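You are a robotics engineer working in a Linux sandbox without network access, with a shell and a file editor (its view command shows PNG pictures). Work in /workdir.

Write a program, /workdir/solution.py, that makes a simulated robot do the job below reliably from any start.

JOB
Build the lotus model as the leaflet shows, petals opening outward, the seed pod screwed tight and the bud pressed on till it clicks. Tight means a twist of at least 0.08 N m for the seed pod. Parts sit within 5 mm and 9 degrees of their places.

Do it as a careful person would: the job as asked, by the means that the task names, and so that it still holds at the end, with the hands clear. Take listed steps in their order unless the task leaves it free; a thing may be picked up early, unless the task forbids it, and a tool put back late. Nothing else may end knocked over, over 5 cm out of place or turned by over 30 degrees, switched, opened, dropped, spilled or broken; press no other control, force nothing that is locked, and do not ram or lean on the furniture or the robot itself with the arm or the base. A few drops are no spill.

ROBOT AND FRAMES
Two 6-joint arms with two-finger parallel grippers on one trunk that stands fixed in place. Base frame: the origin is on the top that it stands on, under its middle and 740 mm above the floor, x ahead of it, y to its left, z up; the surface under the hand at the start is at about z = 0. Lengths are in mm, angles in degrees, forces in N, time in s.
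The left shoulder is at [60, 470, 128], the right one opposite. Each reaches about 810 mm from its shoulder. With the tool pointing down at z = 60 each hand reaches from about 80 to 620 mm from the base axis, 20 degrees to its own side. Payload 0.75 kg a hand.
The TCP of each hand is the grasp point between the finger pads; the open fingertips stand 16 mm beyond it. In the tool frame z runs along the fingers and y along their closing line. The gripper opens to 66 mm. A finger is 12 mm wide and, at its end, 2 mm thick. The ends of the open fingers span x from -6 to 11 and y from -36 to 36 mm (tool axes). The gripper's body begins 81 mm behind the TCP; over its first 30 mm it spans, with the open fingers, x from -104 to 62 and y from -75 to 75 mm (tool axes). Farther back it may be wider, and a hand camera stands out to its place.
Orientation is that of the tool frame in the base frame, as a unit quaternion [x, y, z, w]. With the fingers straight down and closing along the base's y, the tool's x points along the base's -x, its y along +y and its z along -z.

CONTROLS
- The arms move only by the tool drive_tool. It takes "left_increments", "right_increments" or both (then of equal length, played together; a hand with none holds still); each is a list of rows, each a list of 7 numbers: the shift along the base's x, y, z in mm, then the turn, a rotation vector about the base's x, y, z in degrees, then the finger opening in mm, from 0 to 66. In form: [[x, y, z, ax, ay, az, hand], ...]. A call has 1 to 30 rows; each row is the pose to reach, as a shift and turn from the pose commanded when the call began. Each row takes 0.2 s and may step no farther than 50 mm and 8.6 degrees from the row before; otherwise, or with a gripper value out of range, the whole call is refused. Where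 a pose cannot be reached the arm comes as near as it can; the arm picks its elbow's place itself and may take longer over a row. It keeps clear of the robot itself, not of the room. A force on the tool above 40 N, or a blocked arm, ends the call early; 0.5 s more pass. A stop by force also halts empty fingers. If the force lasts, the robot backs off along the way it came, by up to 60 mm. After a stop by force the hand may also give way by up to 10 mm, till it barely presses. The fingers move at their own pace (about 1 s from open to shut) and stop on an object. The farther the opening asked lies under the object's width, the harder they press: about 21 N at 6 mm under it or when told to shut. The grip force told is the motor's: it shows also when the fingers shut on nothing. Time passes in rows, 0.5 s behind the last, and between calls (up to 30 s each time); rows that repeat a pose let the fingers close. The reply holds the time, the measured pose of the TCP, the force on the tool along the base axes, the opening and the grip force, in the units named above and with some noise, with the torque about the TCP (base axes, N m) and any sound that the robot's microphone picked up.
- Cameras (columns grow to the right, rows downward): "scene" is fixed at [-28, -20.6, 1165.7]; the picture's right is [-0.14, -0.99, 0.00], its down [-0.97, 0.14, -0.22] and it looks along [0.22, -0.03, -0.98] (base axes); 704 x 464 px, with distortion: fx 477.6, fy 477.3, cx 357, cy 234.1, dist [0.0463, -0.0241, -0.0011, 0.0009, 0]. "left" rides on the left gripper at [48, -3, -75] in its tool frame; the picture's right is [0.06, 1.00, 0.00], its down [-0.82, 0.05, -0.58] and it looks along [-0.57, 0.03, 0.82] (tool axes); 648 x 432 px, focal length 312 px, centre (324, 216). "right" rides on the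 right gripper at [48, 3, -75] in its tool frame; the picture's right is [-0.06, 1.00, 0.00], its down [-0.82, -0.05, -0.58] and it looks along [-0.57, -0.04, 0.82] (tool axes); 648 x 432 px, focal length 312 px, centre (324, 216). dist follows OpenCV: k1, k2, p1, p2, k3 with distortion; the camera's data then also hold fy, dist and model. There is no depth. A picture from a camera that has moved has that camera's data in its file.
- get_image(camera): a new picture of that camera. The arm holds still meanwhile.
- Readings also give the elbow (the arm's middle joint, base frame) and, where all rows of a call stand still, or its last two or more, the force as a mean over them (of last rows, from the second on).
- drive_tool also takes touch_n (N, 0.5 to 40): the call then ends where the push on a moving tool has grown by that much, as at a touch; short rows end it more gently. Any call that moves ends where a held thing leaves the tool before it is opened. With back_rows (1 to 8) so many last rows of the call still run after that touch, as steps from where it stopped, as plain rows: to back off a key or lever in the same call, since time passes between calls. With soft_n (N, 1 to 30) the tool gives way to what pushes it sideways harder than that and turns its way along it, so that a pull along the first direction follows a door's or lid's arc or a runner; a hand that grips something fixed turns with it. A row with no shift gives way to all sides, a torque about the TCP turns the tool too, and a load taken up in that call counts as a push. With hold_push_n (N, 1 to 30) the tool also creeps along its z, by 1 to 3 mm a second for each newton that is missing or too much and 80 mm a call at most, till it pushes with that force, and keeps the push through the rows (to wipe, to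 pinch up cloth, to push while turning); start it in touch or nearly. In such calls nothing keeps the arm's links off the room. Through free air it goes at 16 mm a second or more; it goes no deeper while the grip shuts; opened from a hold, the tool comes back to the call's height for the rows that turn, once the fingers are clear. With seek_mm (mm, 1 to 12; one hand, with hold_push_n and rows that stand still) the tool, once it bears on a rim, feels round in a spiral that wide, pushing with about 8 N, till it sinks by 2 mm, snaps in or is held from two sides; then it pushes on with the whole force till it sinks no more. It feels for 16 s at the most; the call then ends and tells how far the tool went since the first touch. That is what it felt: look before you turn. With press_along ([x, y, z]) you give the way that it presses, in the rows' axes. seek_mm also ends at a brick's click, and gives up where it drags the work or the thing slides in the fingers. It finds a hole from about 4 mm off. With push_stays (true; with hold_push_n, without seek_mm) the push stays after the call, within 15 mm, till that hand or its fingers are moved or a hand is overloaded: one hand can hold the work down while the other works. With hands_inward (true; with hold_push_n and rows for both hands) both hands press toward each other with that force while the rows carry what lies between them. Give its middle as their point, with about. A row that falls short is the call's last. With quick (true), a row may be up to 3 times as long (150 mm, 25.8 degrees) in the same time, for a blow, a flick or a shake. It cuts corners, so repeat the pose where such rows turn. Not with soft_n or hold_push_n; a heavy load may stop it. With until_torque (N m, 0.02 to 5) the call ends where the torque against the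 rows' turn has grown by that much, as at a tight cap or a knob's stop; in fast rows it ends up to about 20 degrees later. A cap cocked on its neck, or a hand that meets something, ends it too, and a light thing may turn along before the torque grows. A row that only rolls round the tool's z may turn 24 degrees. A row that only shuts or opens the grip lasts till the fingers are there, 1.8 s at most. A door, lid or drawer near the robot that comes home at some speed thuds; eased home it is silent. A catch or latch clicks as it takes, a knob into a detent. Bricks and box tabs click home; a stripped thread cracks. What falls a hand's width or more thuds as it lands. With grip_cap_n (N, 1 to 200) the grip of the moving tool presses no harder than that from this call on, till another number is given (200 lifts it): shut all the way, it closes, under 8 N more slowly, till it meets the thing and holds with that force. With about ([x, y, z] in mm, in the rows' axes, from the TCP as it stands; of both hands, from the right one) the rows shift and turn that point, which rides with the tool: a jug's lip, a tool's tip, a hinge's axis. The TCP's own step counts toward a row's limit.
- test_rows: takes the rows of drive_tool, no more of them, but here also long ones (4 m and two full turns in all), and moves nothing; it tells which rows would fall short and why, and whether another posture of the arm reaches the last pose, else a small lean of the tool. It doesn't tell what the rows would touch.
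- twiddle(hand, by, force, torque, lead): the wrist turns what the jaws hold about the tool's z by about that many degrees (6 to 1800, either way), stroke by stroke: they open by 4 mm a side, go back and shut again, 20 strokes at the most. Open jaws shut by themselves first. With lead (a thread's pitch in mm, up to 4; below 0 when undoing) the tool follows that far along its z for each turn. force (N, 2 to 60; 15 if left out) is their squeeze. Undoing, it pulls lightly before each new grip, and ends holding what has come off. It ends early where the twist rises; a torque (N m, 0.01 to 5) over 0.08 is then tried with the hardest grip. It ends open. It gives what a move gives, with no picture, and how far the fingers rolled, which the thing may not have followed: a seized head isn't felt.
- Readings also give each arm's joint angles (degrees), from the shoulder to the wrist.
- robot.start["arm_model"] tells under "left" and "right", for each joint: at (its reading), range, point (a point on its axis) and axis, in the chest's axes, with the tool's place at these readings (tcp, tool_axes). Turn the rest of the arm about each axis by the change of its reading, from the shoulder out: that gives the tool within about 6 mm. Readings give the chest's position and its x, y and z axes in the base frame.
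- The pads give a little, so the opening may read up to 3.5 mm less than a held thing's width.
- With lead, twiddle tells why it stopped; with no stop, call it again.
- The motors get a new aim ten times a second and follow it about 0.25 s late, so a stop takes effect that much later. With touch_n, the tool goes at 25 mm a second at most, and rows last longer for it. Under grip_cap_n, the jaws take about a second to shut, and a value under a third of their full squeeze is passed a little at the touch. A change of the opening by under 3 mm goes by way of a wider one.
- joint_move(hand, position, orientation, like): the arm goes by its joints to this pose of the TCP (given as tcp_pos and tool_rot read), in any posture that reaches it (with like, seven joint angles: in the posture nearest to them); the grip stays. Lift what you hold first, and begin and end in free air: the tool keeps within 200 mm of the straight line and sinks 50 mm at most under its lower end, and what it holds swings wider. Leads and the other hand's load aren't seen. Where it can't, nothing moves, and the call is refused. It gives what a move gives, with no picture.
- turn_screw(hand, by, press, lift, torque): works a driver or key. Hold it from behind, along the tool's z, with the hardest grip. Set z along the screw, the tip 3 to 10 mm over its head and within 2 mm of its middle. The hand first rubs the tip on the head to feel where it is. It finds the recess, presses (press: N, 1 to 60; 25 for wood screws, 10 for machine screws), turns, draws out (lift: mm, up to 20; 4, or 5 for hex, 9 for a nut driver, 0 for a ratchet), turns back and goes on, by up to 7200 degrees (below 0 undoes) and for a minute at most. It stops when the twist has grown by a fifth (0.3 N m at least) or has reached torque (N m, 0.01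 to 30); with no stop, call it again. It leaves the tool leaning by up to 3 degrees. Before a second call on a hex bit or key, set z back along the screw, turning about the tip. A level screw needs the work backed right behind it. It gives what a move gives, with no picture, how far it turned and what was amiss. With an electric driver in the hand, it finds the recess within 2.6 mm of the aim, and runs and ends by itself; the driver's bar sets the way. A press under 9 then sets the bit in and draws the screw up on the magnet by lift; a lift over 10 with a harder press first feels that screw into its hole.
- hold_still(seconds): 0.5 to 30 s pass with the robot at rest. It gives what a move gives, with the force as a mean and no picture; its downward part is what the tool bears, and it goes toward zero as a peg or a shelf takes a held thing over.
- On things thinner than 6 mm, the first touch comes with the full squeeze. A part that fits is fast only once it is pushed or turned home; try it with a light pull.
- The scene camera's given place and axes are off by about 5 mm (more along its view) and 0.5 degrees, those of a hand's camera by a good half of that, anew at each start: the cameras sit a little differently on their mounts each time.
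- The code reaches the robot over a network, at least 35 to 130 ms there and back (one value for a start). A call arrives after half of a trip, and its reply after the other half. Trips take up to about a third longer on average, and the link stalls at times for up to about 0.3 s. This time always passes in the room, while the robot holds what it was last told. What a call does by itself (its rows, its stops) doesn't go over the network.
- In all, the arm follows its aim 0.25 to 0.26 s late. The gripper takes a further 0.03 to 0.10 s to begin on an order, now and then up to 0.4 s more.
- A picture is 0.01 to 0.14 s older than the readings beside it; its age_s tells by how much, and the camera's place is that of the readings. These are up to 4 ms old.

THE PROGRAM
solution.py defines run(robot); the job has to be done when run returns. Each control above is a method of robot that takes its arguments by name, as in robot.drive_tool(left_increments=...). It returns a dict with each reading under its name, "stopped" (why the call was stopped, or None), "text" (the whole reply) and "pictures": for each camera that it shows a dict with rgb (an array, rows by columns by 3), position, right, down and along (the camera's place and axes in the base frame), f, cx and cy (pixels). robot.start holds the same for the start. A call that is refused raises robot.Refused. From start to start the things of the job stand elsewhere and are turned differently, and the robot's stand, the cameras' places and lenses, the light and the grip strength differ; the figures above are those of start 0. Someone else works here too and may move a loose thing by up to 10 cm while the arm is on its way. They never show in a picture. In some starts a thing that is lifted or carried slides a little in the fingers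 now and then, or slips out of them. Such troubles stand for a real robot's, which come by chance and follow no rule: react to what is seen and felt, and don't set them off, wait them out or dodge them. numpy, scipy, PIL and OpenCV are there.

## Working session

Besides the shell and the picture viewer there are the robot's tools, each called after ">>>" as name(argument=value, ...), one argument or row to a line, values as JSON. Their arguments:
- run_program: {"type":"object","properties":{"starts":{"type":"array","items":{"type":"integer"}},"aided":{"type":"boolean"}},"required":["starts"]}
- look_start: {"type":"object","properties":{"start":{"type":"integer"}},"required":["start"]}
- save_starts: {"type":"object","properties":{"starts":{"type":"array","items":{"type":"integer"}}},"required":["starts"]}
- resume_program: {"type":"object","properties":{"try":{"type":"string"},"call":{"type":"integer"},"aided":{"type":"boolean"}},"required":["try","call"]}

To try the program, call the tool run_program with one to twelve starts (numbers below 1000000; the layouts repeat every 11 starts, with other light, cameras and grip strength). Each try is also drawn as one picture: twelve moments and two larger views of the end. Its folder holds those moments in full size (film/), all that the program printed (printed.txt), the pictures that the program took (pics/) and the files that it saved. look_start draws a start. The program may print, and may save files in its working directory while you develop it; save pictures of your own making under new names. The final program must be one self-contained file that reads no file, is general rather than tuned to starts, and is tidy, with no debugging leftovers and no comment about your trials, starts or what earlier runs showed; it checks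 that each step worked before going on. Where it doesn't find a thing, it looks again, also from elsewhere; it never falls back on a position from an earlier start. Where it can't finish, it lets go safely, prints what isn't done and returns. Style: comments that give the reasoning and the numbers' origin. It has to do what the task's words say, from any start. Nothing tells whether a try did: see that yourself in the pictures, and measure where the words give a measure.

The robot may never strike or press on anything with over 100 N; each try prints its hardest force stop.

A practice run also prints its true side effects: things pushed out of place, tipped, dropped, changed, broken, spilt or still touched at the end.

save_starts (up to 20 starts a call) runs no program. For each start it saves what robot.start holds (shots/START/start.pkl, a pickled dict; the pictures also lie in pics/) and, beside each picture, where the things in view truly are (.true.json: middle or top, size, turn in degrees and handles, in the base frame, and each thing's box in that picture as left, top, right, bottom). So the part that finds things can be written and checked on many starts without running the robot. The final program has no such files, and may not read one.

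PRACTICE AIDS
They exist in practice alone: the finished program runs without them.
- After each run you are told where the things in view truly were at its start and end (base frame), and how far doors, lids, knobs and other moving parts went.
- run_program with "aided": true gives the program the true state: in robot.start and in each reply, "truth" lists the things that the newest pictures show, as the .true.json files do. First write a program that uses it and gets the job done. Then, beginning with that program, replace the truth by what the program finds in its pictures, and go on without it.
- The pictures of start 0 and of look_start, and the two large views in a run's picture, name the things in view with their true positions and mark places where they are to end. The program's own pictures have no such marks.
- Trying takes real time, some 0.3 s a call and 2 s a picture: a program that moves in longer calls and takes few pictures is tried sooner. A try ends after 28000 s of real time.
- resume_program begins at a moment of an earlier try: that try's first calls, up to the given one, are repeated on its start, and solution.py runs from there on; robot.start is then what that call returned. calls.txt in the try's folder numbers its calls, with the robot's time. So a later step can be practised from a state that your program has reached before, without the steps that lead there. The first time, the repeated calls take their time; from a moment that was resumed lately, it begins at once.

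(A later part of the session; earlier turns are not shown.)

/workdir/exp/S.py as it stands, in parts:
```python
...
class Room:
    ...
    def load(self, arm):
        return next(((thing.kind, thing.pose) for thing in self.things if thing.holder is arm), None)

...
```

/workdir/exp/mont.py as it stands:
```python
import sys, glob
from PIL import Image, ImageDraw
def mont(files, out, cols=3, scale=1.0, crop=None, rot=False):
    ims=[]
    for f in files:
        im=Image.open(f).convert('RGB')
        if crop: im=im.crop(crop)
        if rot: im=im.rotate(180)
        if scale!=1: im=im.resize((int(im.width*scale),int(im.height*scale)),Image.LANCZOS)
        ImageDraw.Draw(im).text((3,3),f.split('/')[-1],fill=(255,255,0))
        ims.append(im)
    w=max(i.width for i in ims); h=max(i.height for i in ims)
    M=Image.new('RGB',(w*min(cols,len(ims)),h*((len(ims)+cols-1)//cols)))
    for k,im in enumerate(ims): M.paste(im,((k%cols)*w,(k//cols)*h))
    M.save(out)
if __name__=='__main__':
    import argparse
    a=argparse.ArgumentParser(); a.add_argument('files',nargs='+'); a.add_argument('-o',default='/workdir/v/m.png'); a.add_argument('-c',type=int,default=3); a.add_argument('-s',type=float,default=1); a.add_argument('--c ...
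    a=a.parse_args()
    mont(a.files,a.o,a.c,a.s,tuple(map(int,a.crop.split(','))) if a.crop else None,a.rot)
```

>>> run_program(
  starts=[22,27],
  aided=true,
)

```text
start 22: the program ran to its end; ended at 519 s after 326 calls; force stops 0; side effects: lotus outer2 is still touched; picture: runs/010_start22/film.png
truly, at the start (base frame, mm): blue pond base middle [216.0, -109.0, 13.0], turned 16.0 degrees; flower stem middle [363.0, 83.0, 70.0], turned -90.0 degrees; large petal middle [179.0, 48.0, 7.0], turned 43.0 degrees; large petal middle [496.0, 258.0, 3.0], turned -68.0 degrees; large petal middle [315.0, 163.0, 25.0], turned -19.0 degrees; large petal middle [420.0, 359.0, 3.0], turned 1.0 degrees; large petal middle [55.0, 322.0, 3.0], turned 43.0 degrees; large petal middle [149.0, 143.0, 3.0], turned 65.0 degrees; small petal middle [394.0, -452.0, 10.0], turned -171.0 degrees; small petal middle [450.0, -350.0, 3.0], turned 29.0 degrees; small petal middle [226.0, -535.0, 5.0], turned 142.0 degrees; small petal middle [292.0, -498.0, 19.0], turned -112.0 degrees; small petal middle [282.0, -593.0, 3.0], turned -42.0 degrees; small petal middle [356.0, -573.0, 3.0], turned 142.0 degrees; yellow stamen ring middle [300.0, -332.0, 20.0], turned 25.0 degrees; bud stalk middle [391.0, -395.0, 84.0], turned -90.0 degrees
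truly, at the end (base frame, mm): blue pond base middle [216.0, -109.0, 13.0], turned 16.0 degrees; flower stem middle [185.0, -106.0, 64.0], turned 134.0 degrees; large petal middle [179.0, 48.0, 7.0], turned 43.0 degrees; large petal middle [121.0, -183.0, 3.0], turned 166.0 degrees; large petal middle [313.0, 164.0, 62.0], turned -19.0 degrees; large petal middle [420.0, 359.0, 3.0], turned 1.0 degrees; large petal middle [55.0, 322.0, 3.0], turned 43.0 degrees; large petal middle [243.0, -123.0, 116.0], turned -16.0 degrees; small petal middle [394.0, -452.0, 10.0], turned -171.0 degrees; small petal middle [450.0, -350.0, 3.0], turned 29.0 degrees; small petal middle [226.0, -535.0, 5.0], turned 142.0 degrees; small petal middle [292.0, -498.0, 19.0], turned -112.0 degrees; small petal middle [282.0, -593.0, 3.0], turned -42.0 degrees; small petal middle [356.0, -573.0, 3.0], turned 142.0 degrees; yellow stamen ring middle [186.0, -106.0, 112.0], turned -59.0 degrees; bud stalk middle [391.0, -395.0, 84.0], turned -90.0 degrees
se 8
 297   485     start [ 0.2  -1.24 14.37] [-0.4 -0.5 -0.2] F [ 0.5 -4.4  2.2] pull [0.1  0.77 0.11 0.06 0.17 0.06] op 49.0
 298   486     z 12 [-0.58 -1.3  12.38] [-0.2 -0.2  0.3] F [-0.6  2.1  0.7] pull [ 0.3   0.79  0.15 -0.31 -0.17  0.41] op 49.0
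 299   487     z 8 [-0.53 -1.03  8.62] [-0.2 -0.   0.2] F [ -0.4 -12.4   0.7] pull [ 0.22 -0.77  0.48 -0.17 -0.29  0.24] op 49.0
 300   488     z 6 [ 0.2  -1.28  6.1 ] [-0.4 -0.   0.1] F [ -0.3 -12.3   0.1] pull [ 0.16 -0.89  0.36 -0.06 -0.04  0.35] op 49.0
 301   489     z 2 [ 0.13 -0.98  4.53] [-0.4  0.   0.1] F [ 0.8 -6.2  1.1] pull [ 0.14  0.27  0.46 -0.11 -0.18  0.32] op 49.0
 302   490     z -0 [ 0.4  -0.15  0.26] [-0.5 -0.1  0.3] F [0.3 5.5 1.8] pull [ 0.14  1.16  0.05 -0.18 -0.06  0.58] op 49.0
 303   491     z -4 [ 1.58 -0.52 -0.28] [-0.6 -0.4  0.3] F [0.  4.5 3.5] pull [ 0.13  1.14  0.4  -0.63 -0.22  0.66] op 49.0
 304   492     z -6 [ 2.65 -1.09 -1.31] [-0.8 -0.6  0.2] F [ 0.8 -2.2  5.7] pull [ 0.09  1.2   0.57 -0.78 -0.15  0.59] op 49.0
 305   493     z -10 [ 5.09 -0.51 -3.6 ] [-1.  -0.8  0.1] F [ 2.2 -9.8  8.4] pull [-0.36  1.35  0.33 -1.02  0.25  0.6 ] op 48.6
 306   494     z -12 [ 5.58 -0.3  -3.84] [-1.  -0.9  0.1] F [ 1.9 -5.   7.6] pull [-0.39  1.49  0.57 -0.99  0.41  0.31] op 48.6
 307   495     z -16 [ 5.89 -0.48 -4.08] [-1.2 -0.9  0.2] F [ 2.5 -4.9  9.3] pull [-0.39  1.63  0.8  -0.98 -0.17  0.06] op 48.6
 308   495   pressed held=[ 0.39 -0.46  0.08 -0.63  0.15  2.2 ] sup=0.0
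 308   495     seen [ 5.16 -0.77 -4.4 ] [ 0.8 -1.5 -0.5] F [ 2.5 -4.9  9.3] pull [-0.39  1.63  0.8  -0.98 -0.17  0.06] op 48.6
 312   500     left sup 0.01 [ 5.17 -0.82 -4.21] [ 0.9 -1.9 -0.7] F [ 1.  -2.2 -3.2] pull [ 0.12 -1.   -0.3   0.09  0.19  0.08] op 56.9
 312   500 checkpoint after_large312
 312   500 ===== large left 5.89
 315   506 pick look large across 0.65 1 0 1 3 moved=[ 0.2  -0.36 -0.7  -0.69 -0.32  0.05] support=0.93 doubt=[0.34 0.38 1.03 0.93 0.94 0.22]
 324   517 gripped False [-0.41  0.07 -1.13 -0.37  0.21 -0.15] opening=48.7 width=47.3
 326   519 in hand moved=[-0.26  0.24 -0.49  0.09  0.26 -0.17] support=0.91 opening=48.7 doubt=[0.09 0.18 0.82 0.47 0.76 0.2 ]
Traceback (most recent call last):
  File "solution.py", line 1702, in run
    b.pick(arm, thing, grasp); insert_probe(b, arm, thing)
                               ~~~~~~~~~~~~^^^^^^^^^^^^^^^
  File "solution.py", line 1661, in insert_probe
    if not opts: raise Failed('no seat')
                 ^^^^^^^^^^^^^^^^^^^^^^^
S.Failed: no seat

start 27: the program ran to its end; ended at 596 s after 441 calls; force stops 0; side effects: none; picture: runs/010_start27/film.png
truly, at the start (base frame, mm): blue pond base middle [274.0, 93.0, 13.0], turned 175.0 degrees; flower stem middle [463.0, 104.0, 58.0], turned 78.0 degrees; large petal middle [205.0, 341.0, 3.0], turned -145.0 degrees; large petal middle [200.0, 555.0, 3.0], turned 62.0 degrees; large petal middle [412.0, 233.0, 31.0], turned 151.0 degrees; large petal middle [388.0, 321.0, 21.0], turned 0.0 degrees; large petal middle [490.0, 373.0, 6.0], turned -8.0 degrees; large petal middle [324.0, 589.0, 3.0], turned 33.0 degrees; small petal middle [217.0, -327.0, 3.0], turned 71.0 degrees; small petal middle [337.0, -406.0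, 3.0], turned -5.0 degrees; small petal middle [187.0, -174.0, 3.0], turned 175.0 degrees; small petal middle [312.0, -72.0, 10.0], turned -133.0 degrees; small petal middle [488.0, -325.0, 6.0], turned -25.0 degrees; yellow stamen ring middle [523.0, -212.0, 12.0], turned 122.0 degrees; bud stalk middle [441.0, -245.0, 84.0], turned -90.0 degrees; round lotus leaf middle [413.0, -86.0, 41.0], turned -86.0 degrees
truly, at the end (base frame, mm): blue pond base middle [274.0, 93.0, 13.0], turned 175.0 degrees; flower stem middle [303.0, 79.0, 64.0], turned -125.0 degrees; large petal middle [205.0, 341.0, 3.0], turned -145.0 degrees; large petal middle [200.0, 555.0, 3.0], turned 62.0 degrees; large petal middle [412.0, 233.0, 31.0], turned 151.0 degrees; large petal middle [261.0, 62.0, 66.0], turned 35.0 degrees; large petal middle [310.0, -8.0, 15.0], turned -65.0 degrees; large petal middle [360.0, 22.0, 15.0], turned -19.0 degrees; small petal middle [462.0, -409.0, 3.0], turned -53.0 degrees; small petal middle [217.0, -327.0, 3.0], turned 71.0 degrees; small petal middle [337.0, -406.0, 3.0], turned -5.0 degrees; small petal middle [187.0, -174.0, 3.0], turned 175.0 degrees; small petal middle [284.0, 52.0, 124.0], turned -125.0 degrees; small petal middle [274.0, 134.0, 79.0], turned -65.0 degrees; yellow stamen ring middle [310.0, 77.0, 121.0], turned 68.0 degrees; bud stalk middle [441.0, -245.0, 84.0], turned -90.0 degrees
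1 0.48 1.46 0.09 0.42] op 32.3
 396   532     left sup 0.96 [ 1.85 -0.03 -0.6 ] [ 1.9 -0.6 -0.8] F [-1.3 -0.1 -5.8] pull [-0.12 -0.9  -0.3  -0.09  0.19 -0.08] op 39.8
 396   532 checkpoint after_small396
 396   532 ===== small right 4.02
 399   541 pick look small across 0.65 1 25 1 5 moved=[-0.66 -1.08  0.74 -0.59  0.5   0.42] support=0.93 doubt=[0.3  0.33 1.   1.86 1.49 0.36]
 404   547 gripped True [-0.12  0.25  0.39  0.11 -0.85  0.4 ] opening=31.6 width=30.85
 406   550 in hand moved=[ 1.51 -0.16  1.62 -0.91 -0.92 -0.33] support=0.89 opening=31.7 doubt=[0.37 0.23 1.12 1.89 1.47 0.67]
 409   559   hover 34 held=[ 1.5  -0.71  0.03 -1.1  -0.02 -0.62] sup=0.63 car=[0. 0. 0. 0. 0. 0.] csup=0.0
 418   569   settle False 8
 419   569   hover 16 held=[ 0.27 -0.07 -0.64 -0.96  0.88 -0.58] sup=0.67 car=[0. 0. 0. 0. 0. 0.] csup=0.0
 427   577   settle False 8
 427   577     start [-0.48 -0.03 14.24] [-1.3  0.9  0.2] F [ 2.   3.3 -1.5] pull [-0.01 -0.53  0.09  0.09  0.12 -0.08] op 31.7
 428   578     z 12 [-0.55 -0.46 11.17] [-0.2 -0.1 -0.2] F [ 9.8 14.1  1.3] pull [ 0.1  -1.04  0.45  0.43 -0.23 -0.42] op 31.7
 429   579     z 8 [-0.04 -0.66 10.95] [ 0.  -0.3  0.1] F [ 8.6 14.1  2.1] pull [-0.16 -0.94  0.73  0.42 -0.44 -0.3 ] op 31.7
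 430   580     z 6 [ 2.17 -0.51  8.91] [ 0.7  0.3 -0.2] F [-1.2  1.6  2.8] pull [-0.08  0.62  0.27 -0.6   0.15  0.02] op 31.7
 431   581     z 2 [ 2.11 -0.43  8.81] [ 0.7 -0.  -0. ] F [-2.9 -3.3  2.8] pull [ 0.09  1.26  0.74 -0.4  -0.3  -0.18] op 31.7
 432   582     z -0 [ 2.12 -0.82  8.61] [ 0.8 -0.3  0.3] F [2.1 4.8 6.7] pull [-0.14  1.36  1.07 -0.31 -0.62 -0.03] op 31.7
 433   582   pressed held=[ 1.8  -0.3  -3.13  1.6   5.12  0.34] sup=0.78
 433   582     seen [-1.85 -1.18  9.44] [-3.4 -3.1 -1.2] F [2.1 4.8 6.7] pull [-0.14  1.36  1.07 -0.31 -0.62 -0.03] op 31.7
 437   586     left sup 0.07 [-1.35 -1.03 13.16] [-0.8 -3.7  0.1] F [ 7.7 11.6 -0.7] pull [-0.01 -0.97 -0.3   0.09  0.19  0.08] op 39.4
 437   586 checkpoint after_small437
 437   586 ===== stalk right 0.18
 440   593 pick look stalk round -15 moved=[ 0.64  1.16 -0.16  0.6  -0.43 -0.71] support=0.39 doubt=[1.36 1.37 1.34 0.57 0.58 3.75]
Traceback (most recent call last):
  File "solution.py", line 1702, in run
    b.pick(arm, thing, grasp); insert_probe(b, arm, thing)
    ~~~~~~^^^^^^^^^^^^^^^^^^^
  File "solution.py", line 1530, in pick
    raise Failed("the %s is not where it was" % thing.kind)
S.Failed: the stalk is not where it was
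 440   593 checkpoint after_stalk440
```

```bash
cd /workdir; grep -v "options\|  spot\|checkpoint" runs/010_start22/printed.txt | cut -c1-190 | head -190
```

```text
  63   105 calib errors=[[ 0.63  0.12  0.04 -1.64  0.57  0.69  0.05 -0.79  0.04 -0.15 -0.09  3.3  -0.59  0.19  0.26 -0.11  0.01]
 [ 1.35 -0.28  0.36 -4.22 -0.89 -2.07 -0.05  0.79 -0.04 -0.3   0.09  1.98 -2.4  -3.21  0.08  0.05  0.02]] leftover=[0.05 0.05 0.05 0.01 0.01 0.01] n=2412 px=0.21 per=[  0   0  27   0  57   4
  63   105 stock leaflet [542, -109, 131] 0.38 right tray [303, -377, 13] 0.71 left tray [302, 194, 13] 0.69 base [215, -111, 12] 0.62 stem [362, 81, 69] 0.86 leaf [130, -316, 32] 0.77 stalk
  63   105 ===== leaf right 0.18
  65   137 pick look leaf round -15 moved=[ 0.7   0.46  0.09  0.42 -0.77  0.54] support=0.79 doubt=[0.47 0.47 0.28 0.57 0.57 0.97]
  69   142 gripped True [ 0.01 -0.24 -0.48  0.44  0.08  0.08] opening=16.4 width=17.3
  71   144 in hand moved=[ 0.22 -0.1  -0.03  0.58  0.64  0.13] support=0.85 opening=16.4 doubt=[0.22 0.32 0.09 0.52 0.31 0.79]
  73   147   hover 44 held=[-0.1   0.71 -0.24 -0.52 -0.   -0.03] sup=0.84 car=[ 0.    0.18  0.2   0.1   0.12 -0.38] csup=0.91
  82   157   settle False 8
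  83   157   hover 26 held=[-0.33 -0.02 -0.07 -0.29 -0.12  0.72] sup=0.61 car=[-0.14  0.73 -1.03  0.17  0.2   0.48] csup=0.93
  91   165   settle False 8
  91   165     start [-1.48 -0.56 24.7 ] [-0.1  0.   0.3] F [ 3.4  2.6 -3.2] pull [-0.1  -0.78 -0.07 -0.08 -0.19 -0.08] op 16.4
  92   166     z 22 [-0.46  0.88 23.11] [ 0.2 -0.1  0.4] F [-0.3  0.4  2.5] pull [-0.24  1.1   0.16  0.09 -0.26  0.38] op 16.4
  93   167     z 18 [ 0.19 -0.47 21.19] [ 0.1 -0.1  0.3] F [ 2.8 -2.1  5.7] pull [-0.1   1.23  0.36  0.21 -0.46  0.29] op 16.4
  94   168     z 16 [ 0.13 -0.91 16.55] [-0.1 -0.2  0.3] F [ 2.3 -0.8  3.7] pull [ 0.1   1.05  0.28  0.33 -0.33  0.23] op 16.4
  95   169     z 12 [ 0.25 -1.09 13.66] [-0.1 -0.2  0.2] F [0.3 0.  3. ] pull [-0.11  1.08  0.27  0.34 -0.32  0.16] op 16.4
  96   170     z 10 [-0.05 -1.06 11.35] [-0.2 -0.   0.2] F [1.6 0.2 4. ] pull [-0.07  1.04  0.43  0.27 -0.61  0.1 ] op 16.4
  97   171     z 6 [ 0.03 -1.1   8.15] [-0.1 -0.1  0.1] F [ 2.1 -0.3  3.5] pull [ 0.14  1.14  0.27  0.28 -0.4   0.11] op 16.4
  98   172     z 4 [ 0.01 -1.11  5.51] [-0.  -0.2  0.1] F [2.1 1.  3.8] pull [ 0.13  1.21  0.25  0.29 -0.4  -0.04] op 16.4
  99   173     z 0 [-0.12 -1.02  3.59] [-0.  -0.2  0.2] F [3.  0.8 9.4] pull [ 0.12  1.32  0.29  0.29 -0.54 -0.03] op 16.4
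 100   174     z -2 [-0.19 -0.44  3.45] [ 0.1 -0.1  0.2] F [ 3.7  0.1 16.7] pull [ 0.1   1.56  0.53  0.17 -0.95 -0.03] op 16.7
 101   175     z -6 [0.65 0.41 3.02] [ 0.4 -0.2  0.1] F [ 3.5 -0.2 22.1] pull [ 0.19  1.79  0.74  0.06 -1.15  0.  ] op 16.8
 102   176     z -8 [1.26 0.41 2.54] [ 0.6 -0.3  0.1] F [ 3.1  0.5 23.7] pull [ 0.24  2.12  0.79 -0.05 -1.29  0.11] op 16.8
 103   177     z -12 [2.3  0.73 2.04] [ 0.8 -0.5  0.2] F [ 3.2 -2.  28.1] pull [ 0.27  2.39  0.95  0.12 -1.46  0.18] op 16.8
 104   178     z -14 [2.92 0.84 1.59] [ 0.9 -0.6  0.1] F [ 4.3 -1.8 31.4] pull [ 0.31  2.68  1.06  0.14 -1.68  0.12] op 16.8
 105   178   pressed held=[ 3.19 -1.03 -0.84  1.15  2.78 -0.3 ] sup=0.84
 105   178     seen [ 0.1  -0.46  3.18] [-0.9  1.7  0.9] F [ 4.3 -1.8 31.4] pull [ 0.31  2.68  1.06  0.14 -1.68  0.12] op 16.8
 109   182     left sup 0.77 [0.64 1.42 3.47] [ 3.3 -0.2  1.4] F [-1.  -0.8 -4.6] pull [-0.12 -0.89 -0.3  -0.09  0.19  0.08] op 24.8
 109   182 ===== stem left 0.26
 112   190 pick look stem round 15 moved=[ 0.06 -0.08  0.32 -0.13  0.05  0.05] support=0.88 doubt=[0.46 0.48 0.3  0.22 0.24 0.16]
 116   195 gripped True [-0.08  0.81  0.49 -0.11 -0.16 -0.03] opening=14.8 width=15.8
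 118   197 in hand moved=[ 0.39 -0.33 -0.69  0.17  0.07  0.09] support=0.83 opening=14.8 doubt=[0.17 0.19 0.12 0.13 0.1  0.13]
 121   203   hover 44 held=[-1.85  0.68  4.38 -0.47 -1.79 -2.91] sup=0.79 car=[-0.42 -0.3   0.51 -0.09  0.09  0.15] csup=0.9
 126   209   settle True 4
 127   209   hover 26 held=[-0.16  0.04 -0.04 -0.09 -0.09  0.01] sup=0.76 car=[ 0.03  0.03  0.21 -0.07  0.06  0.07] csup=0.88
 127   209   settle True 0
 127   209     start [-0.19  0.01 25.13] [ 0.5 -0.1 -0.3] F [ 0.6 -3.9  2.8] pull [-0.02  0.1   0.26  0.09 -0.19 -0.08] op 14.8
 128   210     z 22 [-1.68 -0.74  9.51] [ 1. -0. -0.] F [  3.6 -20.3   2.1] pull [ 0.24 -1.88 -0.23 -0.33  0.28 -0.02] op 14.8
 129   211     z 18 [-1.8  -0.83  6.85] [ 0.9 -0.  -0. ] F [  3.5 -19.6   2. ] pull [ 0.24 -1.63 -0.65 -0.33  0.56  0.15] op 14.8
 130   212     z 16 [-1.76 -0.81  7.12] [ 0.8 -0.  -0. ] F [-0.4 -1.6 -4.5] pull [ 0.24 -1.7  -0.5  -0.33  0.28  0.15] op 14.8
 131   213     z 12 [-1.16 -0.36  3.28] [ 0.7 -0.  -0. ] F [  3.1 -17.1   1.7] pull [ 0.2  -1.74  0.01 -0.28  0.15  0.14] op 14.8
 132   214     z 10 [-0.9  -0.28  2.42] [ 0.6 -0.   0. ] F [  3.5 -16.1   4.3] pull [ 0.18 -1.67  0.28 -0.24 -0.08  0.14] op 14.8
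 133   215     z 6 [0.28 0.3  2.33] [ 0.2 -0.1  0. ] F [  3.1 -15.2   4.9] pull [ 0.18 -1.36  0.19 -0.23  0.13  0.14] op 14.8
 134   216     z 4 [1.3  0.94 2.4 ] [-0.1 -0.2  0. ] F [  3.1 -14.8   6.7] pull [ 0.17 -1.3   0.63 -0.25 -0.09  0.14] op 14.8
 135   217     z 0 [1.63 1.11 2.47] [-0.3 -0.2  0. ] F [  3.3 -14.8   6.5] pull [ 0.17 -1.    0.63 -0.24 -0.15  0.14] op 14.8
 136   218     z -2 [2.59 1.54 2.38] [-0.8 -0.3  0. ] F [  2.2 -13.1   8.5] pull [ 0.16 -0.59  0.36 -0.23  0.14  0.15] op 14.8
 137   219     z -6 [4.26 2.29 2.47] [-1.2 -0.4 -0. ] F [ 1.2 -7.8 16.9] pull [ 0.17  1.6   0.52 -0.23  0.24  0.11] op 14.8
 138   220     z -8 [5.8  3.46 2.25] [-1.6 -0.5  0. ] F [ 0.4 -5.6 18. ] pull [ 0.17  1.71  0.79 -0.3   0.27  0.14] op 14.8
 139   221     z -12 [6.73 4.   2.12] [-1.9 -0.6  0. ] F [ 0.6 -7.5 20.5] pull [ 0.17  2.    0.74 -0.32  0.39  0.14] op 14.8
 140   222     z -14 [6.72 3.96 2.17] [-2.1 -0.7  0. ] F [-0.2 -2.1 17.5] pull [ 0.17  2.32  0.7  -0.31  0.66  0.14] op 14.8
 141   222   pressed held=[ 7.84 -0.27 -2.57 -0.07  4.63 -0.24] sup=0.79
 141   222     seen [-0.71 -0.    2.69] [2.5 0.5 0.3] F [-0.2 -2.1 17.5] pull [ 0.17  2.32  0.7  -0.31  0.66  0.14] op 14.8
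 143   225    reply drive_tool None {'left hand out of reach, approached as far as the arm can': "row 1 (row 1: the arm can't take that pose from this posture; short by 0.0 mm and 4.0 degree
 145   227     left sup 0.82 [-0.23 -0.07  2.56] [0.3 0.1 0. ] F [ 1.5 -6.2 -2.9] pull [-0.12  0.74 -0.3   0.09  0.19  0.08] op 22.9
 145   227 ===== ring right 0.0
 149   237 pick look ring round 0 moved=[ 0.01  0.03  1.47  0.03 -0.21 -0.52] support=0.77 doubt=[0.32 0.32 0.4  0.37 0.55 1.63]
 156   245 gripped True [-0.78 -0.05 -0.41  0.35 -0.33 -0.17] opening=32.1 width=35.6
 158   247 in hand moved=[ 0.38  2.12 -0.24 -0.55 -0.25 -1.78] support=0.67 opening=32.1 doubt=[0.1  0.09 0.15 0.26 0.18 1.14]
 160   251   hover 45.1 held=[ 1.28 -0.13  0.04  0.05  0.17 -0.1 ] sup=0.67 car=[ 0.06 -0.45 -0.1  -0.09 -0.13 -0.03] csup=0.84
 166   258   settle True 5
 167   258   hover 27.1 held=[-0.09 -0.11 -0.06  0.03 -0.05 -0.15] sup=0.63 car=[ 0.13 -0.32  0.13 -0.18 -0.04  0.02] csup=0.84
 175   266   settle False 8
 175   266     start [-0.39  0.34 25.23] [-0.1 -0.  -0. ] F [ 0.3  3.2 -0.9] pull [-0.11 -0.81 -0.04 -0.06  0.19  0.08] op 32.1
 176   268     z 23 [ 0.33  0.28 22.93] [-0.1 -0.  -0.1] F [2.9 7.  1.7] pull [-0.09 -0.88  0.42  0.14 -0.38 -0.12] op 32.1
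 177   268     z 20 [ 0.78 -0.89 19.82] [-0.1  0.1 -0. ] F [1.4 3.  2.3] pull [ 0.09  0.5   0.19  0.05 -0.35 -0.11] op 32.1
 178   270     z 17 [ 0.94 -0.57 15.8 ] [-0.2 -0.  -0. ] F [-1.   0.1  3. ] pull [-0.14  0.89  0.07 -0.04 -0.16 -0.13] op 32.1
 179   270     z 14 [ 0.61 -0.47 13.66] [-0.2  0.   0. ] F [0.  0.3 4.6] pull [-0.16  0.84  0.31  0.14 -0.41 -0.12] op 32.1
 180   272     z 11 [ 1.04 -0.73 10.49] [-0.3  0.1  0. ] F [0.2 0.2 2.6] pull [-0.14  0.88  0.23  0.12 -0.42 -0.1 ] op 32.1
 181   272     z 8 [ 0.77 -0.45  7.33] [-0.2  0.   0.1] F [-0.3  0.5  3. ] pull [-0.14  0.82  0.27  0.13 -0.37 -0.01] op 32.1
 182   273     z 5 [ 1.06 -0.87  4.35] [-0.2  0.1  0.1] F [ 0.6 -0.1  4.7] pull [-0.15  0.89  0.18  0.11 -0.38  0.13] op 32.0
 183   274     z 2 [ 0.88 -0.68  2.05] [-0.4  0.1 -0.3] F [0.3 0.5 3.7] pull [-0.14  0.8   0.44  0.12 -0.68 -0.24] op 32.0
 184   275     z -1 [ 0.27 -0.51  0.17] [-0.2  0.1 -0.3] F [-0.2  1.6  8.4] pull [-0.13  0.87  0.57  0.03 -0.72 -0.38] op 32.1
 185   276     z -4 [-1.11  0.48 -0.28] [ 0.3  0.  -0.4] F [ 1.3  4.9 17.5] pull [-0.1   1.04  0.86 -0.19 -0.72 -0.39] op 32.0
 186   277     z -7 [-1.95  1.07 -0.32] [ 0.9 -0.4 -0.2] F [ 2.3  5.3 19.3] pull [ 0.02  1.54  0.78  0.03 -0.42 -0.39] op 31.5
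 187   278     z -10 [-1.54  0.34 -2.56] [ 0.9 -0.3 -0.1] F [ 0.6  2.8 12.3] pull [-0.22  1.71  0.7   0.11 -0.54 -0.26] op 30.9
 188   279     z -13 [-1.48 -0.21 -6.11] [ 0.7 -0.2 -0.1] F [ 0.1  0.6 13.7] pull [-0.23  1.62  0.71  0.01 -0.66 -0.27] op 29.8
 189   280     z -16 [-1.19  0.63 -6.36] [ 0.9 -0.3 -0. ] F [ 0.   2.6 24.7] pull [-0.11  1.9   0.89 -0.16 -0.91 -0.05] op 29.8
 190   280   pressed held=[ 2.14 -0.87 -1.16  2.5   8.14 -0.57] sup=0.47
 190   280     seen [ 0.67 -2.23 -5.19] [-3.   6.8  1.1] F [ 0.   2.6 24.7] pull [-0.11  1.9   0.89 -0.16 -0.91 -0.05] op 29.8
 194   285     left sup 0.81 [-0.31 -0.14  1.39] [ 4.4 -0.   2.1] F [-0.3  2.1 -5.6] pull [ 0.07 -0.84 -0.3   0.09  0.19 -0.08] op 38.1
 194   285 ===== pod right 0.0
 196   288 pick look pod round 0 moved=[ 0.31  0.12  0.08  0.26 -0.39 -0.65] support=0.87 doubt=[1.   0.66 0.5  1.34 2.35 2.22]
 200   292 gripped True [ 0.07 -0.26 -1.68 -0.26 -0.11 -0.54] opening=30.7 width=31.7
 202   295 in hand moved=[ 0.04 -0.07 -0.55  0.25  0.22  0.34] support=0.87 opening=30.7 doubt=[0.13 0.21 0.15 0.49 0.3  1.48]
 204   300   hover 32.9 held=[-0.93  0.29  0.08  0.33  0.45 -0.07] sup=0.87 car=[ 0.4  -0.4  -0.18 -0.17 -0.1  -0.08] csup=0.87
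 207   304   settle True 2
 208   304   hover 14.9 held=[ 0.03  0.06 -0.11  0.02  0.04 -0.08] sup=0.85 car=[ 0.18 -0.36  0.09 -0.2  -0.16  0.07] csup=0.88
 216   312   settle False 8
 216   312     start [ 0.15  1.06 13.21] [ 0.6  0.4 -0.3] F [1.7 5.6 1. ] pull [ 0.1  -0.75 -0.27 -0.09 -0.19 -0.08] op 30.7
 217   313     z 10 [-0.27  0.36  9.48] [-0.1  0.1 -0.3] F [-1.3 -5.4 -1. ] pull [ 0.13  0.78 -0.4  -0.16  0.24 -0.2 ] op 30.7
 218   314     z 7 [-0.65  0.04  6.16] [-0.3  0.1 -0. ] F [-0.2  1.3  5.9] pull [ 0.14  0.67  0.29 -0.04 -0.29 -0.08] op 30.7
 219   315     z 4 [ 0.25 -0.25  6.1 ] [-0.   0.1 -0.1] F [ 2.2  5.8 12.6] pull [ 0.16  0.06  0.7   0.03 -0.61 -0.09] op 30.7
 220   316     z 1 [ 1.25 -0.54  6.06] [ 0.5 -0.  -0.1] F [ 1.9  4.3 18.9] pull [ 0.15  1.12  0.84 -0.21 -0.56 -0.08] op 30.6
 221   317     z -2 [ 1.68 -0.32  5.97] [ 1.  -0.1 -0. ] F [ 1.6  4.4 21.6] pull [ 0.14  1.56  0.82 -0.32 -0.51 -0.05] op 30.7
 222   317   pressed held=[ 0.6   0.12 -0.02 -0.15  1.36 -0.3 ] sup=0.85
 222   317     seen [-0.45 -0.15  6.17] [-0.  -0.2  0.3] F [ 1.6  4.4 21.6] pull [ 0.14  1.56  0.82 -0.32 -0.51 -0.05] op 30.7
 223   386    reply twiddle None {'fingers rolled': 354.0, 'strokes': 5}
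 223   386 twiddle , -0.8, -0.5]
left_mean force: [-0.06, -0.03, 0.16]
left_wrist_torque: [0.0, -0.01, -0.02]
left_opening: 22.9
left_gripper_force: 0.1
left_joint angles: [2.1, -21.6, 0.0, 96.1, -1.8, 104.1, 2.8]
left_elbow: [4.5, 472.8, 428.9]
right_tcp_pos: [176.5, -101.4, 151.7]
right_tool_rot: [0.632, 0.774, -0.015, -0.034]
right_contact_force: [0.4, -1.6, 1.0]
right_mean force: [-0.62, -1.58, 0.74]
right_wrist_torque: [-0.1, -0.01, 0.05]
right_opening: 65.9
right_gripper_force: 0.0
right_joint angles: [70.3, 6.9, 0.0, 96.1, 4.3, 77.3, 147.7]
right_elbow: [92.0, -378.1, 416.9]
chest position: [0.2, 0.0, 128.1]
chest axes: [[1.0, 0.0, 0.0], [0.0, 1.0, 0.0], [0.0, 0.0, 1.0]]
fingers rolled: 354.0
strokes: 5
 223   386     twiddled [ 7.49 -1.06  4.42] [  -0.6    1.7 -179.2] F [ 0.4 -1.6  1. ] pull [0. 0. 0. 0. 0. 0.] op 65.9
 227   391     left sup 0.47 [ 8.03 -0.03  7.62] [  0.8  -4.2 176.4] F [ 0.5  2.3 -4.1] pull [ 0.04 -0.84 -0.27 -0.06  0.07 -0.08] op 40.4
 227   391 ===== large left 0.74
 230   399 pick look large across 0.55 1 -15 1 8 moved=[ 0.14 -0.6   0.23  0.54  0.82 -0.17] support=0.95 doubt=[0.3  0.31 0.66 0.42 0.45 0.15]
 239   410 gripped True [-1.44 -0.57 -0.79 -0.6  -0.14  0.28] opening=49.0 width=50.2
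 241   412 in hand moved=[ 0.21 -1.13 -0.11 -0.38 -0.05  0.17] support=0.91 opening=49.0 doubt=[0.07 0.1  0.38 0.28 0.28 0.15]
 244   419   hover 34 held=[-0.01  0.16 -0.42 -0.2  -0.16  0.12] sup=0.85 car=[0. 0. 0. 0. 0. 0.] csup=0.0
 249   425   settle True 4
 250   425   hover 16 held=[-0.01  0.02 -0.18 -0.17 -0.    0.02] sup=0.82 car=[0. 0. 0. 0. 0. 0.] csup=0.0
 258   433   settle False 8
 258   433     start [ 0.63 -0.04 14.43] [-0.5  0.8 -0.1] F [-4.4 10.1 -0.4] pull [-0.12  0.69  0.17  0.09 -0.19  0.08] op 49.0
 259   434     z 12 [ 0.02  1.92 12.26] [-0.3  0.4  0.4] F [-2.   8.2 -0.5] pull [-0.3   0.89 -0.1   0.58 -0.01 -0.12] op 49.0
 260   435     z 8 [ 1.16  1.97 11.24] [-0.7  0.3  0.2] F [-3.4  4.8  3.3] pull [-0.24  1.01  0.47  0.77  0.03 -0.16] op 48.9
 261   436     z 6 [ 1.28  2.22 11.14] [-0.9  0.1 -0. ] F [-0.9  1.4  5.3] pull [-0.22  1.13  0.82  0.6  -0.26 -0.14] op 48.9
 262   437     z 2 [ 1.92  2.6  10.83] [-1.1  0.  -0.1] F [ 0.5 -3.3  7.2] pull [-0.17  1.24  1.12  0.53 -0.37 -0.02] op 48.9
 263   438     z -0 [2.99 2.35 9.27] [-1.3  0.  -0.2] F [ 0.4 -1.8  7.2] pull [-0.08  1.28  1.28  0.56 -0.45 -0.02] op 48.9
 264   438   pressed held=[0. 0. 0. 0. 0. 0.] sup=0.0
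 264   438     seen [2.99 2.35 9.27] [-1.3  0.  -0.2] F [ 0.4 -1.8  7.2] pull [-0.08  1.28  1.28  0.56 -0.45 -0.02] op 48.9
 268   442     left sup 0.00 [2.94 2.46 8.87] [-0.9  0.1 -0.3] F [  4.3 -11.6  -1.6] pull [ 0.09 -0.99 -0.3  -0.03  0.19 -0.08] op 56.4
 268   442 ===== large left 0.95
 272   454 pick look large across 0.45 1 -15 1 8 moved=[ 0.49  0.3   0.2  -0.1  -0.41 -0.08] support=0.89 doubt=[0.28 0.31 0.68 0.44 0.46 0.14]
 281   465 gripped False [-0.49  1.79  0.03 -0.16  0.46  0.08] opening=49.0 width=48.75
 283   467 in hand moved=[-1.22  1.54 -0.37 -1.25 -0.13  0.47] support=0.78 opening=49.0 doubt=[0.1  0.08 0.42 0.3  0.31 0.12]
 286   474   hover 34 held=[ 0.72 -0.16  0.64 -0.17 -0.53 -1.  ] sup=0.89 car=[0. 0. 0. 0. 0. 0.] csup=0.0
 288   477   settle True 1
 289   477   hover 16 held=[ 0.12  0.1   0.14  0.3  -0.03  0.16] sup=0.79 car=[0. 0. 0. 0. 0. 0.] csup=0.0
 297   485   settle False 8
 297   485     start [ 0.2  -1.24 14.37] [-0.4 -0.5 -0.2] F [ 0.5 -4.4  2.2] pull [0.1  0.77 0.11 0.06 0.17 0.06] op 49.0
 298   486     z 12 [-0.58 -1.3  12.38] [-0.2 -0.2  0.3] F [-0.6  2.1  0.7] pull [ 0.3   0.79  0.15 -0.31 -0.17  0.41] op 49.0
 299   487     z 8 [-0.53 -1.03  8.62] [-0.2 -0.   0.2] F [ -0.4 -12.4   0.7] pull [ 0.22 -0.77  0.48 -0.17 -0.29  0.24] op 49.0
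 300   488     z 6 [ 0.2  -1.28  6.1 ] [-0.4 -0.   0.1] F [ -0.3 -12.3   0.1] pull [ 0.16 -0.89  0.36 -0.06 -0.04  0.35] op 49.0
 301   489     z 2 [ 0.13 -0.98  4.53] [-0.4  0.   0.1] F [ 0.8 -6.2  1.1] pull [ 0.14  0.27  0.46 -0.11 -0.18  0.32] op 49.0
 302   490     z -0 [ 0.4  -0.15  0.26] [-0.5 -0.1  0.3] F [0.3 5.5 1.8] pull [ 0.14  1.16  0.05 -0.18 -0.06  0.58] op 49.0
 303   491     z -4 [ 1.58 -0.52 -0.28] [-0.6 -0.4  0.3] F [0.  4.5 3.5] pull [ 0.13  1.14  0.4  -0.63 -0.22  0.66] op 49.0
 304   492     z -6 [ 2.65 -1.09 -1.31] [-0.8 -0.6  0.2] F [ 0.8 -2.2  5.7] pull [ 0.09  1.2   0.57 -0.78 -0.15  0.59] op 49.0
 305   493     z -10 [ 5.09 -0.51 -3.6 ] [-1.  -0.8  0.1] F [ 2.2 -9.8  8.4] pull [-0.36  1.35  0.33 -1.02  0.25  0.6 ] op 48.6
 306   494     z -12 [ 5.58 -0.3  -3.84] [-1.  -0.9  0.1] F [ 1.9 -5.   7.6] pull [-0.39  1.49  0.57 -0.99  0.41  0.31] op 48.6
 307   495     z -16 [ 5.89 -0.48 -4.08] [-1.2 -0.9  0.2] F [ 2.5 -4.9  9.3] pull [-0.39  1.63  0.8  -0.98 -0.17  0.06] op 48.6
 308   495   pressed held=[ 0.39 -0.46  0.08 -0.63  0.15  2.2 ] sup=0.0
 308   495     seen [ 5.16 -0.77 -4.4 ] [ 0.8 -1.5 -0.5] F [ 2.5 -4.9  9.3] pull [-0.39  1.63  0.8  -0.98 -0.17  0.06] op 48.6
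 312   500     left sup 0.01 [ 5.17 -0.82 -4.21] [ 0.9 -1.9 -0.7] F [ 1.  -2.2 -3.2] pull [ 0.12 -1.   -0.3   0.09  0.19  0.08] op 56.9
 312   500 ===== large left 5.89
 315   506 pick look large across 0.65 1 0 1 3 moved=[ 0.2  -0.36 -0.7  -0.69 -0.32  0.05] support=0.93 doubt=[0.34 0.38 1.03 0.93 0.94 0.22]
 324   517 gripped False [-0.41  0.07 -1.13 -0.37  0.21 -0.15] opening=48.7 width=47.3
 326   519 in hand moved=[-0.26  0.24 -0.49  0.09  0.26 -0.17] support=0.91 opening=48.7 doubt=[0.09 0.18 0.82 0.47 0.76 0.2 ]
Traceback (most recent call last):
  File "solution.py", line 1702, in run
    b.pick(arm, thing, grasp); insert_probe(b, arm, thing)
                               ~~~~~~~~~~~~^^^^^^^^^^^^^^^
  File "solution.py", line 1661, in insert_probe
    if not opts: raise Failed('no seat')
                 ^^^^^^^^^^^^^^^^^^^^^^^
S.Failed: no seat
```

View /workdir/runs/010_start22/film.png

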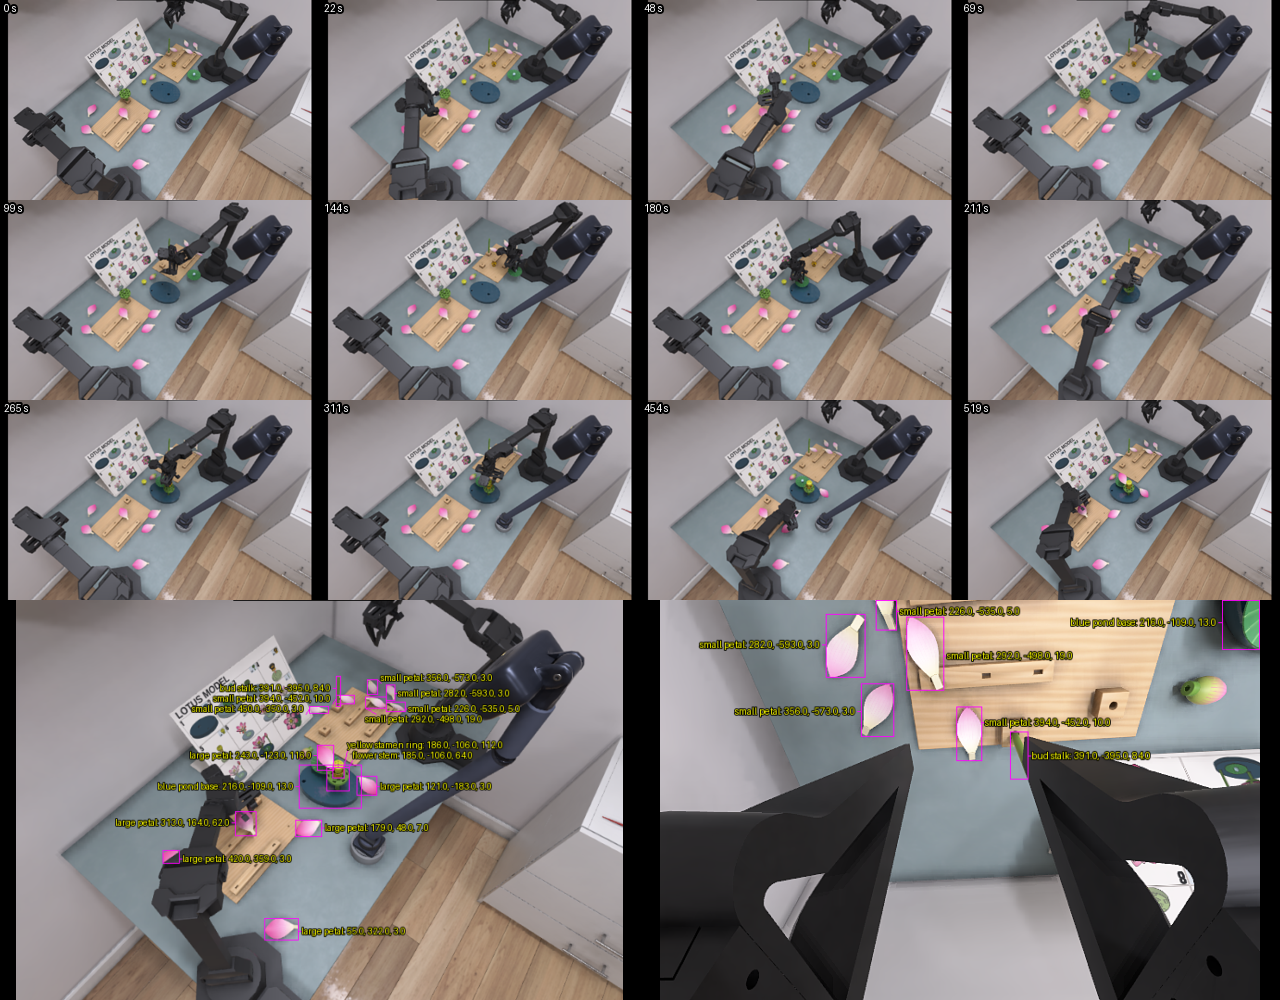

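```bash
cd /workdir; ls runs/010_start22/dv runs/010_start27/dv | tr '\n' ' '; cd runs/010_start22/dv; python3 /workdir/exp/mont.py 0083* 0109* 0121* 0141* 0167* 0194* -o /workdir/v/a.png -c 3 -s 0.5;  python3 /workdir/exp/mont.py 0208* 0222* 0227* 0244* 0250* 0308* -o /workdir/v/b.png -c 3 -s 0.5; cd ..; python3 - <<'E'
import pickle
f=open('rec.pkl','rb'); pickle.load(f)
E
grep -n "twiddle" calls.txt; sed -n 215,226p calls.txt | cut -c1-300
```

```text
runs/010_start22/dv: 0065_pick_leaf.jpg 0071_held_leaf.jpg 0073_hover_leaf.jpg 0083_hover_leaf.jpg 0105_pressed_leaf.jpg 0109_left_leaf.jpg 0112_pick_stem.jpg 0118_held_stem.jpg 0121_hover_stem.jpg 0127_hover_stem.jpg 0141_pressed_stem.jpg 0145_left_stem.jpg 0149_pick_ring.jpg 0158_held_ring.jpg 0160_hover_ring.jpg 0167_hover_ring.jpg 0190_pressed_ring.jpg 0194_left_ring.jpg 0196_pick_pod.jpg 0202_held_pod.jpg 0204_hover_pod.jpg 0208_hover_pod.jpg 0222_pressed_pod.jpg 0227_left_pod.jpg 0230_pick_large.jpg 0241_held_large.jpg 0244_hover_large.jpg 0250_hover_large.jpg 0264_pressed_large.jpg 0268_left_large.jpg 0272_pick_large.jpg 0283_held_large.jpg 0286_hover_large.jpg 0289_hover_large.jpg 0308_pressed_large.jpg 0312_left_large.jpg 0315_pick_large.jpg 0326_held_large.jpg  runs/010_start27/dv: 0065_pick_leaf.jpg 0076_held_leaf.jpg 0078_hover_leaf.jpg 0088_hover_leaf.jpg 0111_pressed_leaf.jpg 0115_left_leaf.jpg 0118_pick_stem.jpg 0129_held_stem.jpg 0132_hover_stem.jpg 0142_hover_stem.jpg 0164_pressed_stem.jpg 0168_left_stem.jpg 0171_pick_ring.jpg 0181_held_ring.jpg 0183_hover_ring.jpg 0190_hover_ring.jpg 0208_pressed_ring.jpg 0212_left_ring.jpg 0215_pick_large.jpg 0223_held_large.jpg 0226_hover_large.jpg 0232_hover_large.jpg 0254_pressed_large.jpg 0258_left_large.jpg 0261_pick_large.jpg 0268_held_large.jpg 0271_hover_large.jpg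 0276_hover_large.jpg 0299_pressed_large.jpg 0303_left_large.jpg 0306_pick_large.jpg 0317_held_large.jpg 0319_hover_large.jpg 0329_hover_large.jpg 0352_pressed_large.jpg 0356_left_large.jpg 0359_pick_small.jpg 0367_held_small.jpg 0370_hover_small.jpg 0378_hover_small.jpg 0392_pressed_small.jpg 0396_left_small.jpg 0399_pick_small.jpg 0406_held_small.jpg 0409_hover_small.jpg 0419_hover_small.jpg 0433_pressed_small.jpg 0437_left_small.jpg 0440_pick_stalk.jpg 223:223 386.2 s twiddle
215 310.9 s drive_tool
216 311.9 s drive_tool
217 312.9 s drive_tool
218 313.8 s drive_tool
219 314.8 s drive_tool
220 315.8 s drive_tool
221 316.8 s drive_tool
222 316.8 s get_image
223 386.2 s twiddle
224 387.6 s drive_tool
225 388.8 s drive_tool
226 390.9 s drive_tool
```

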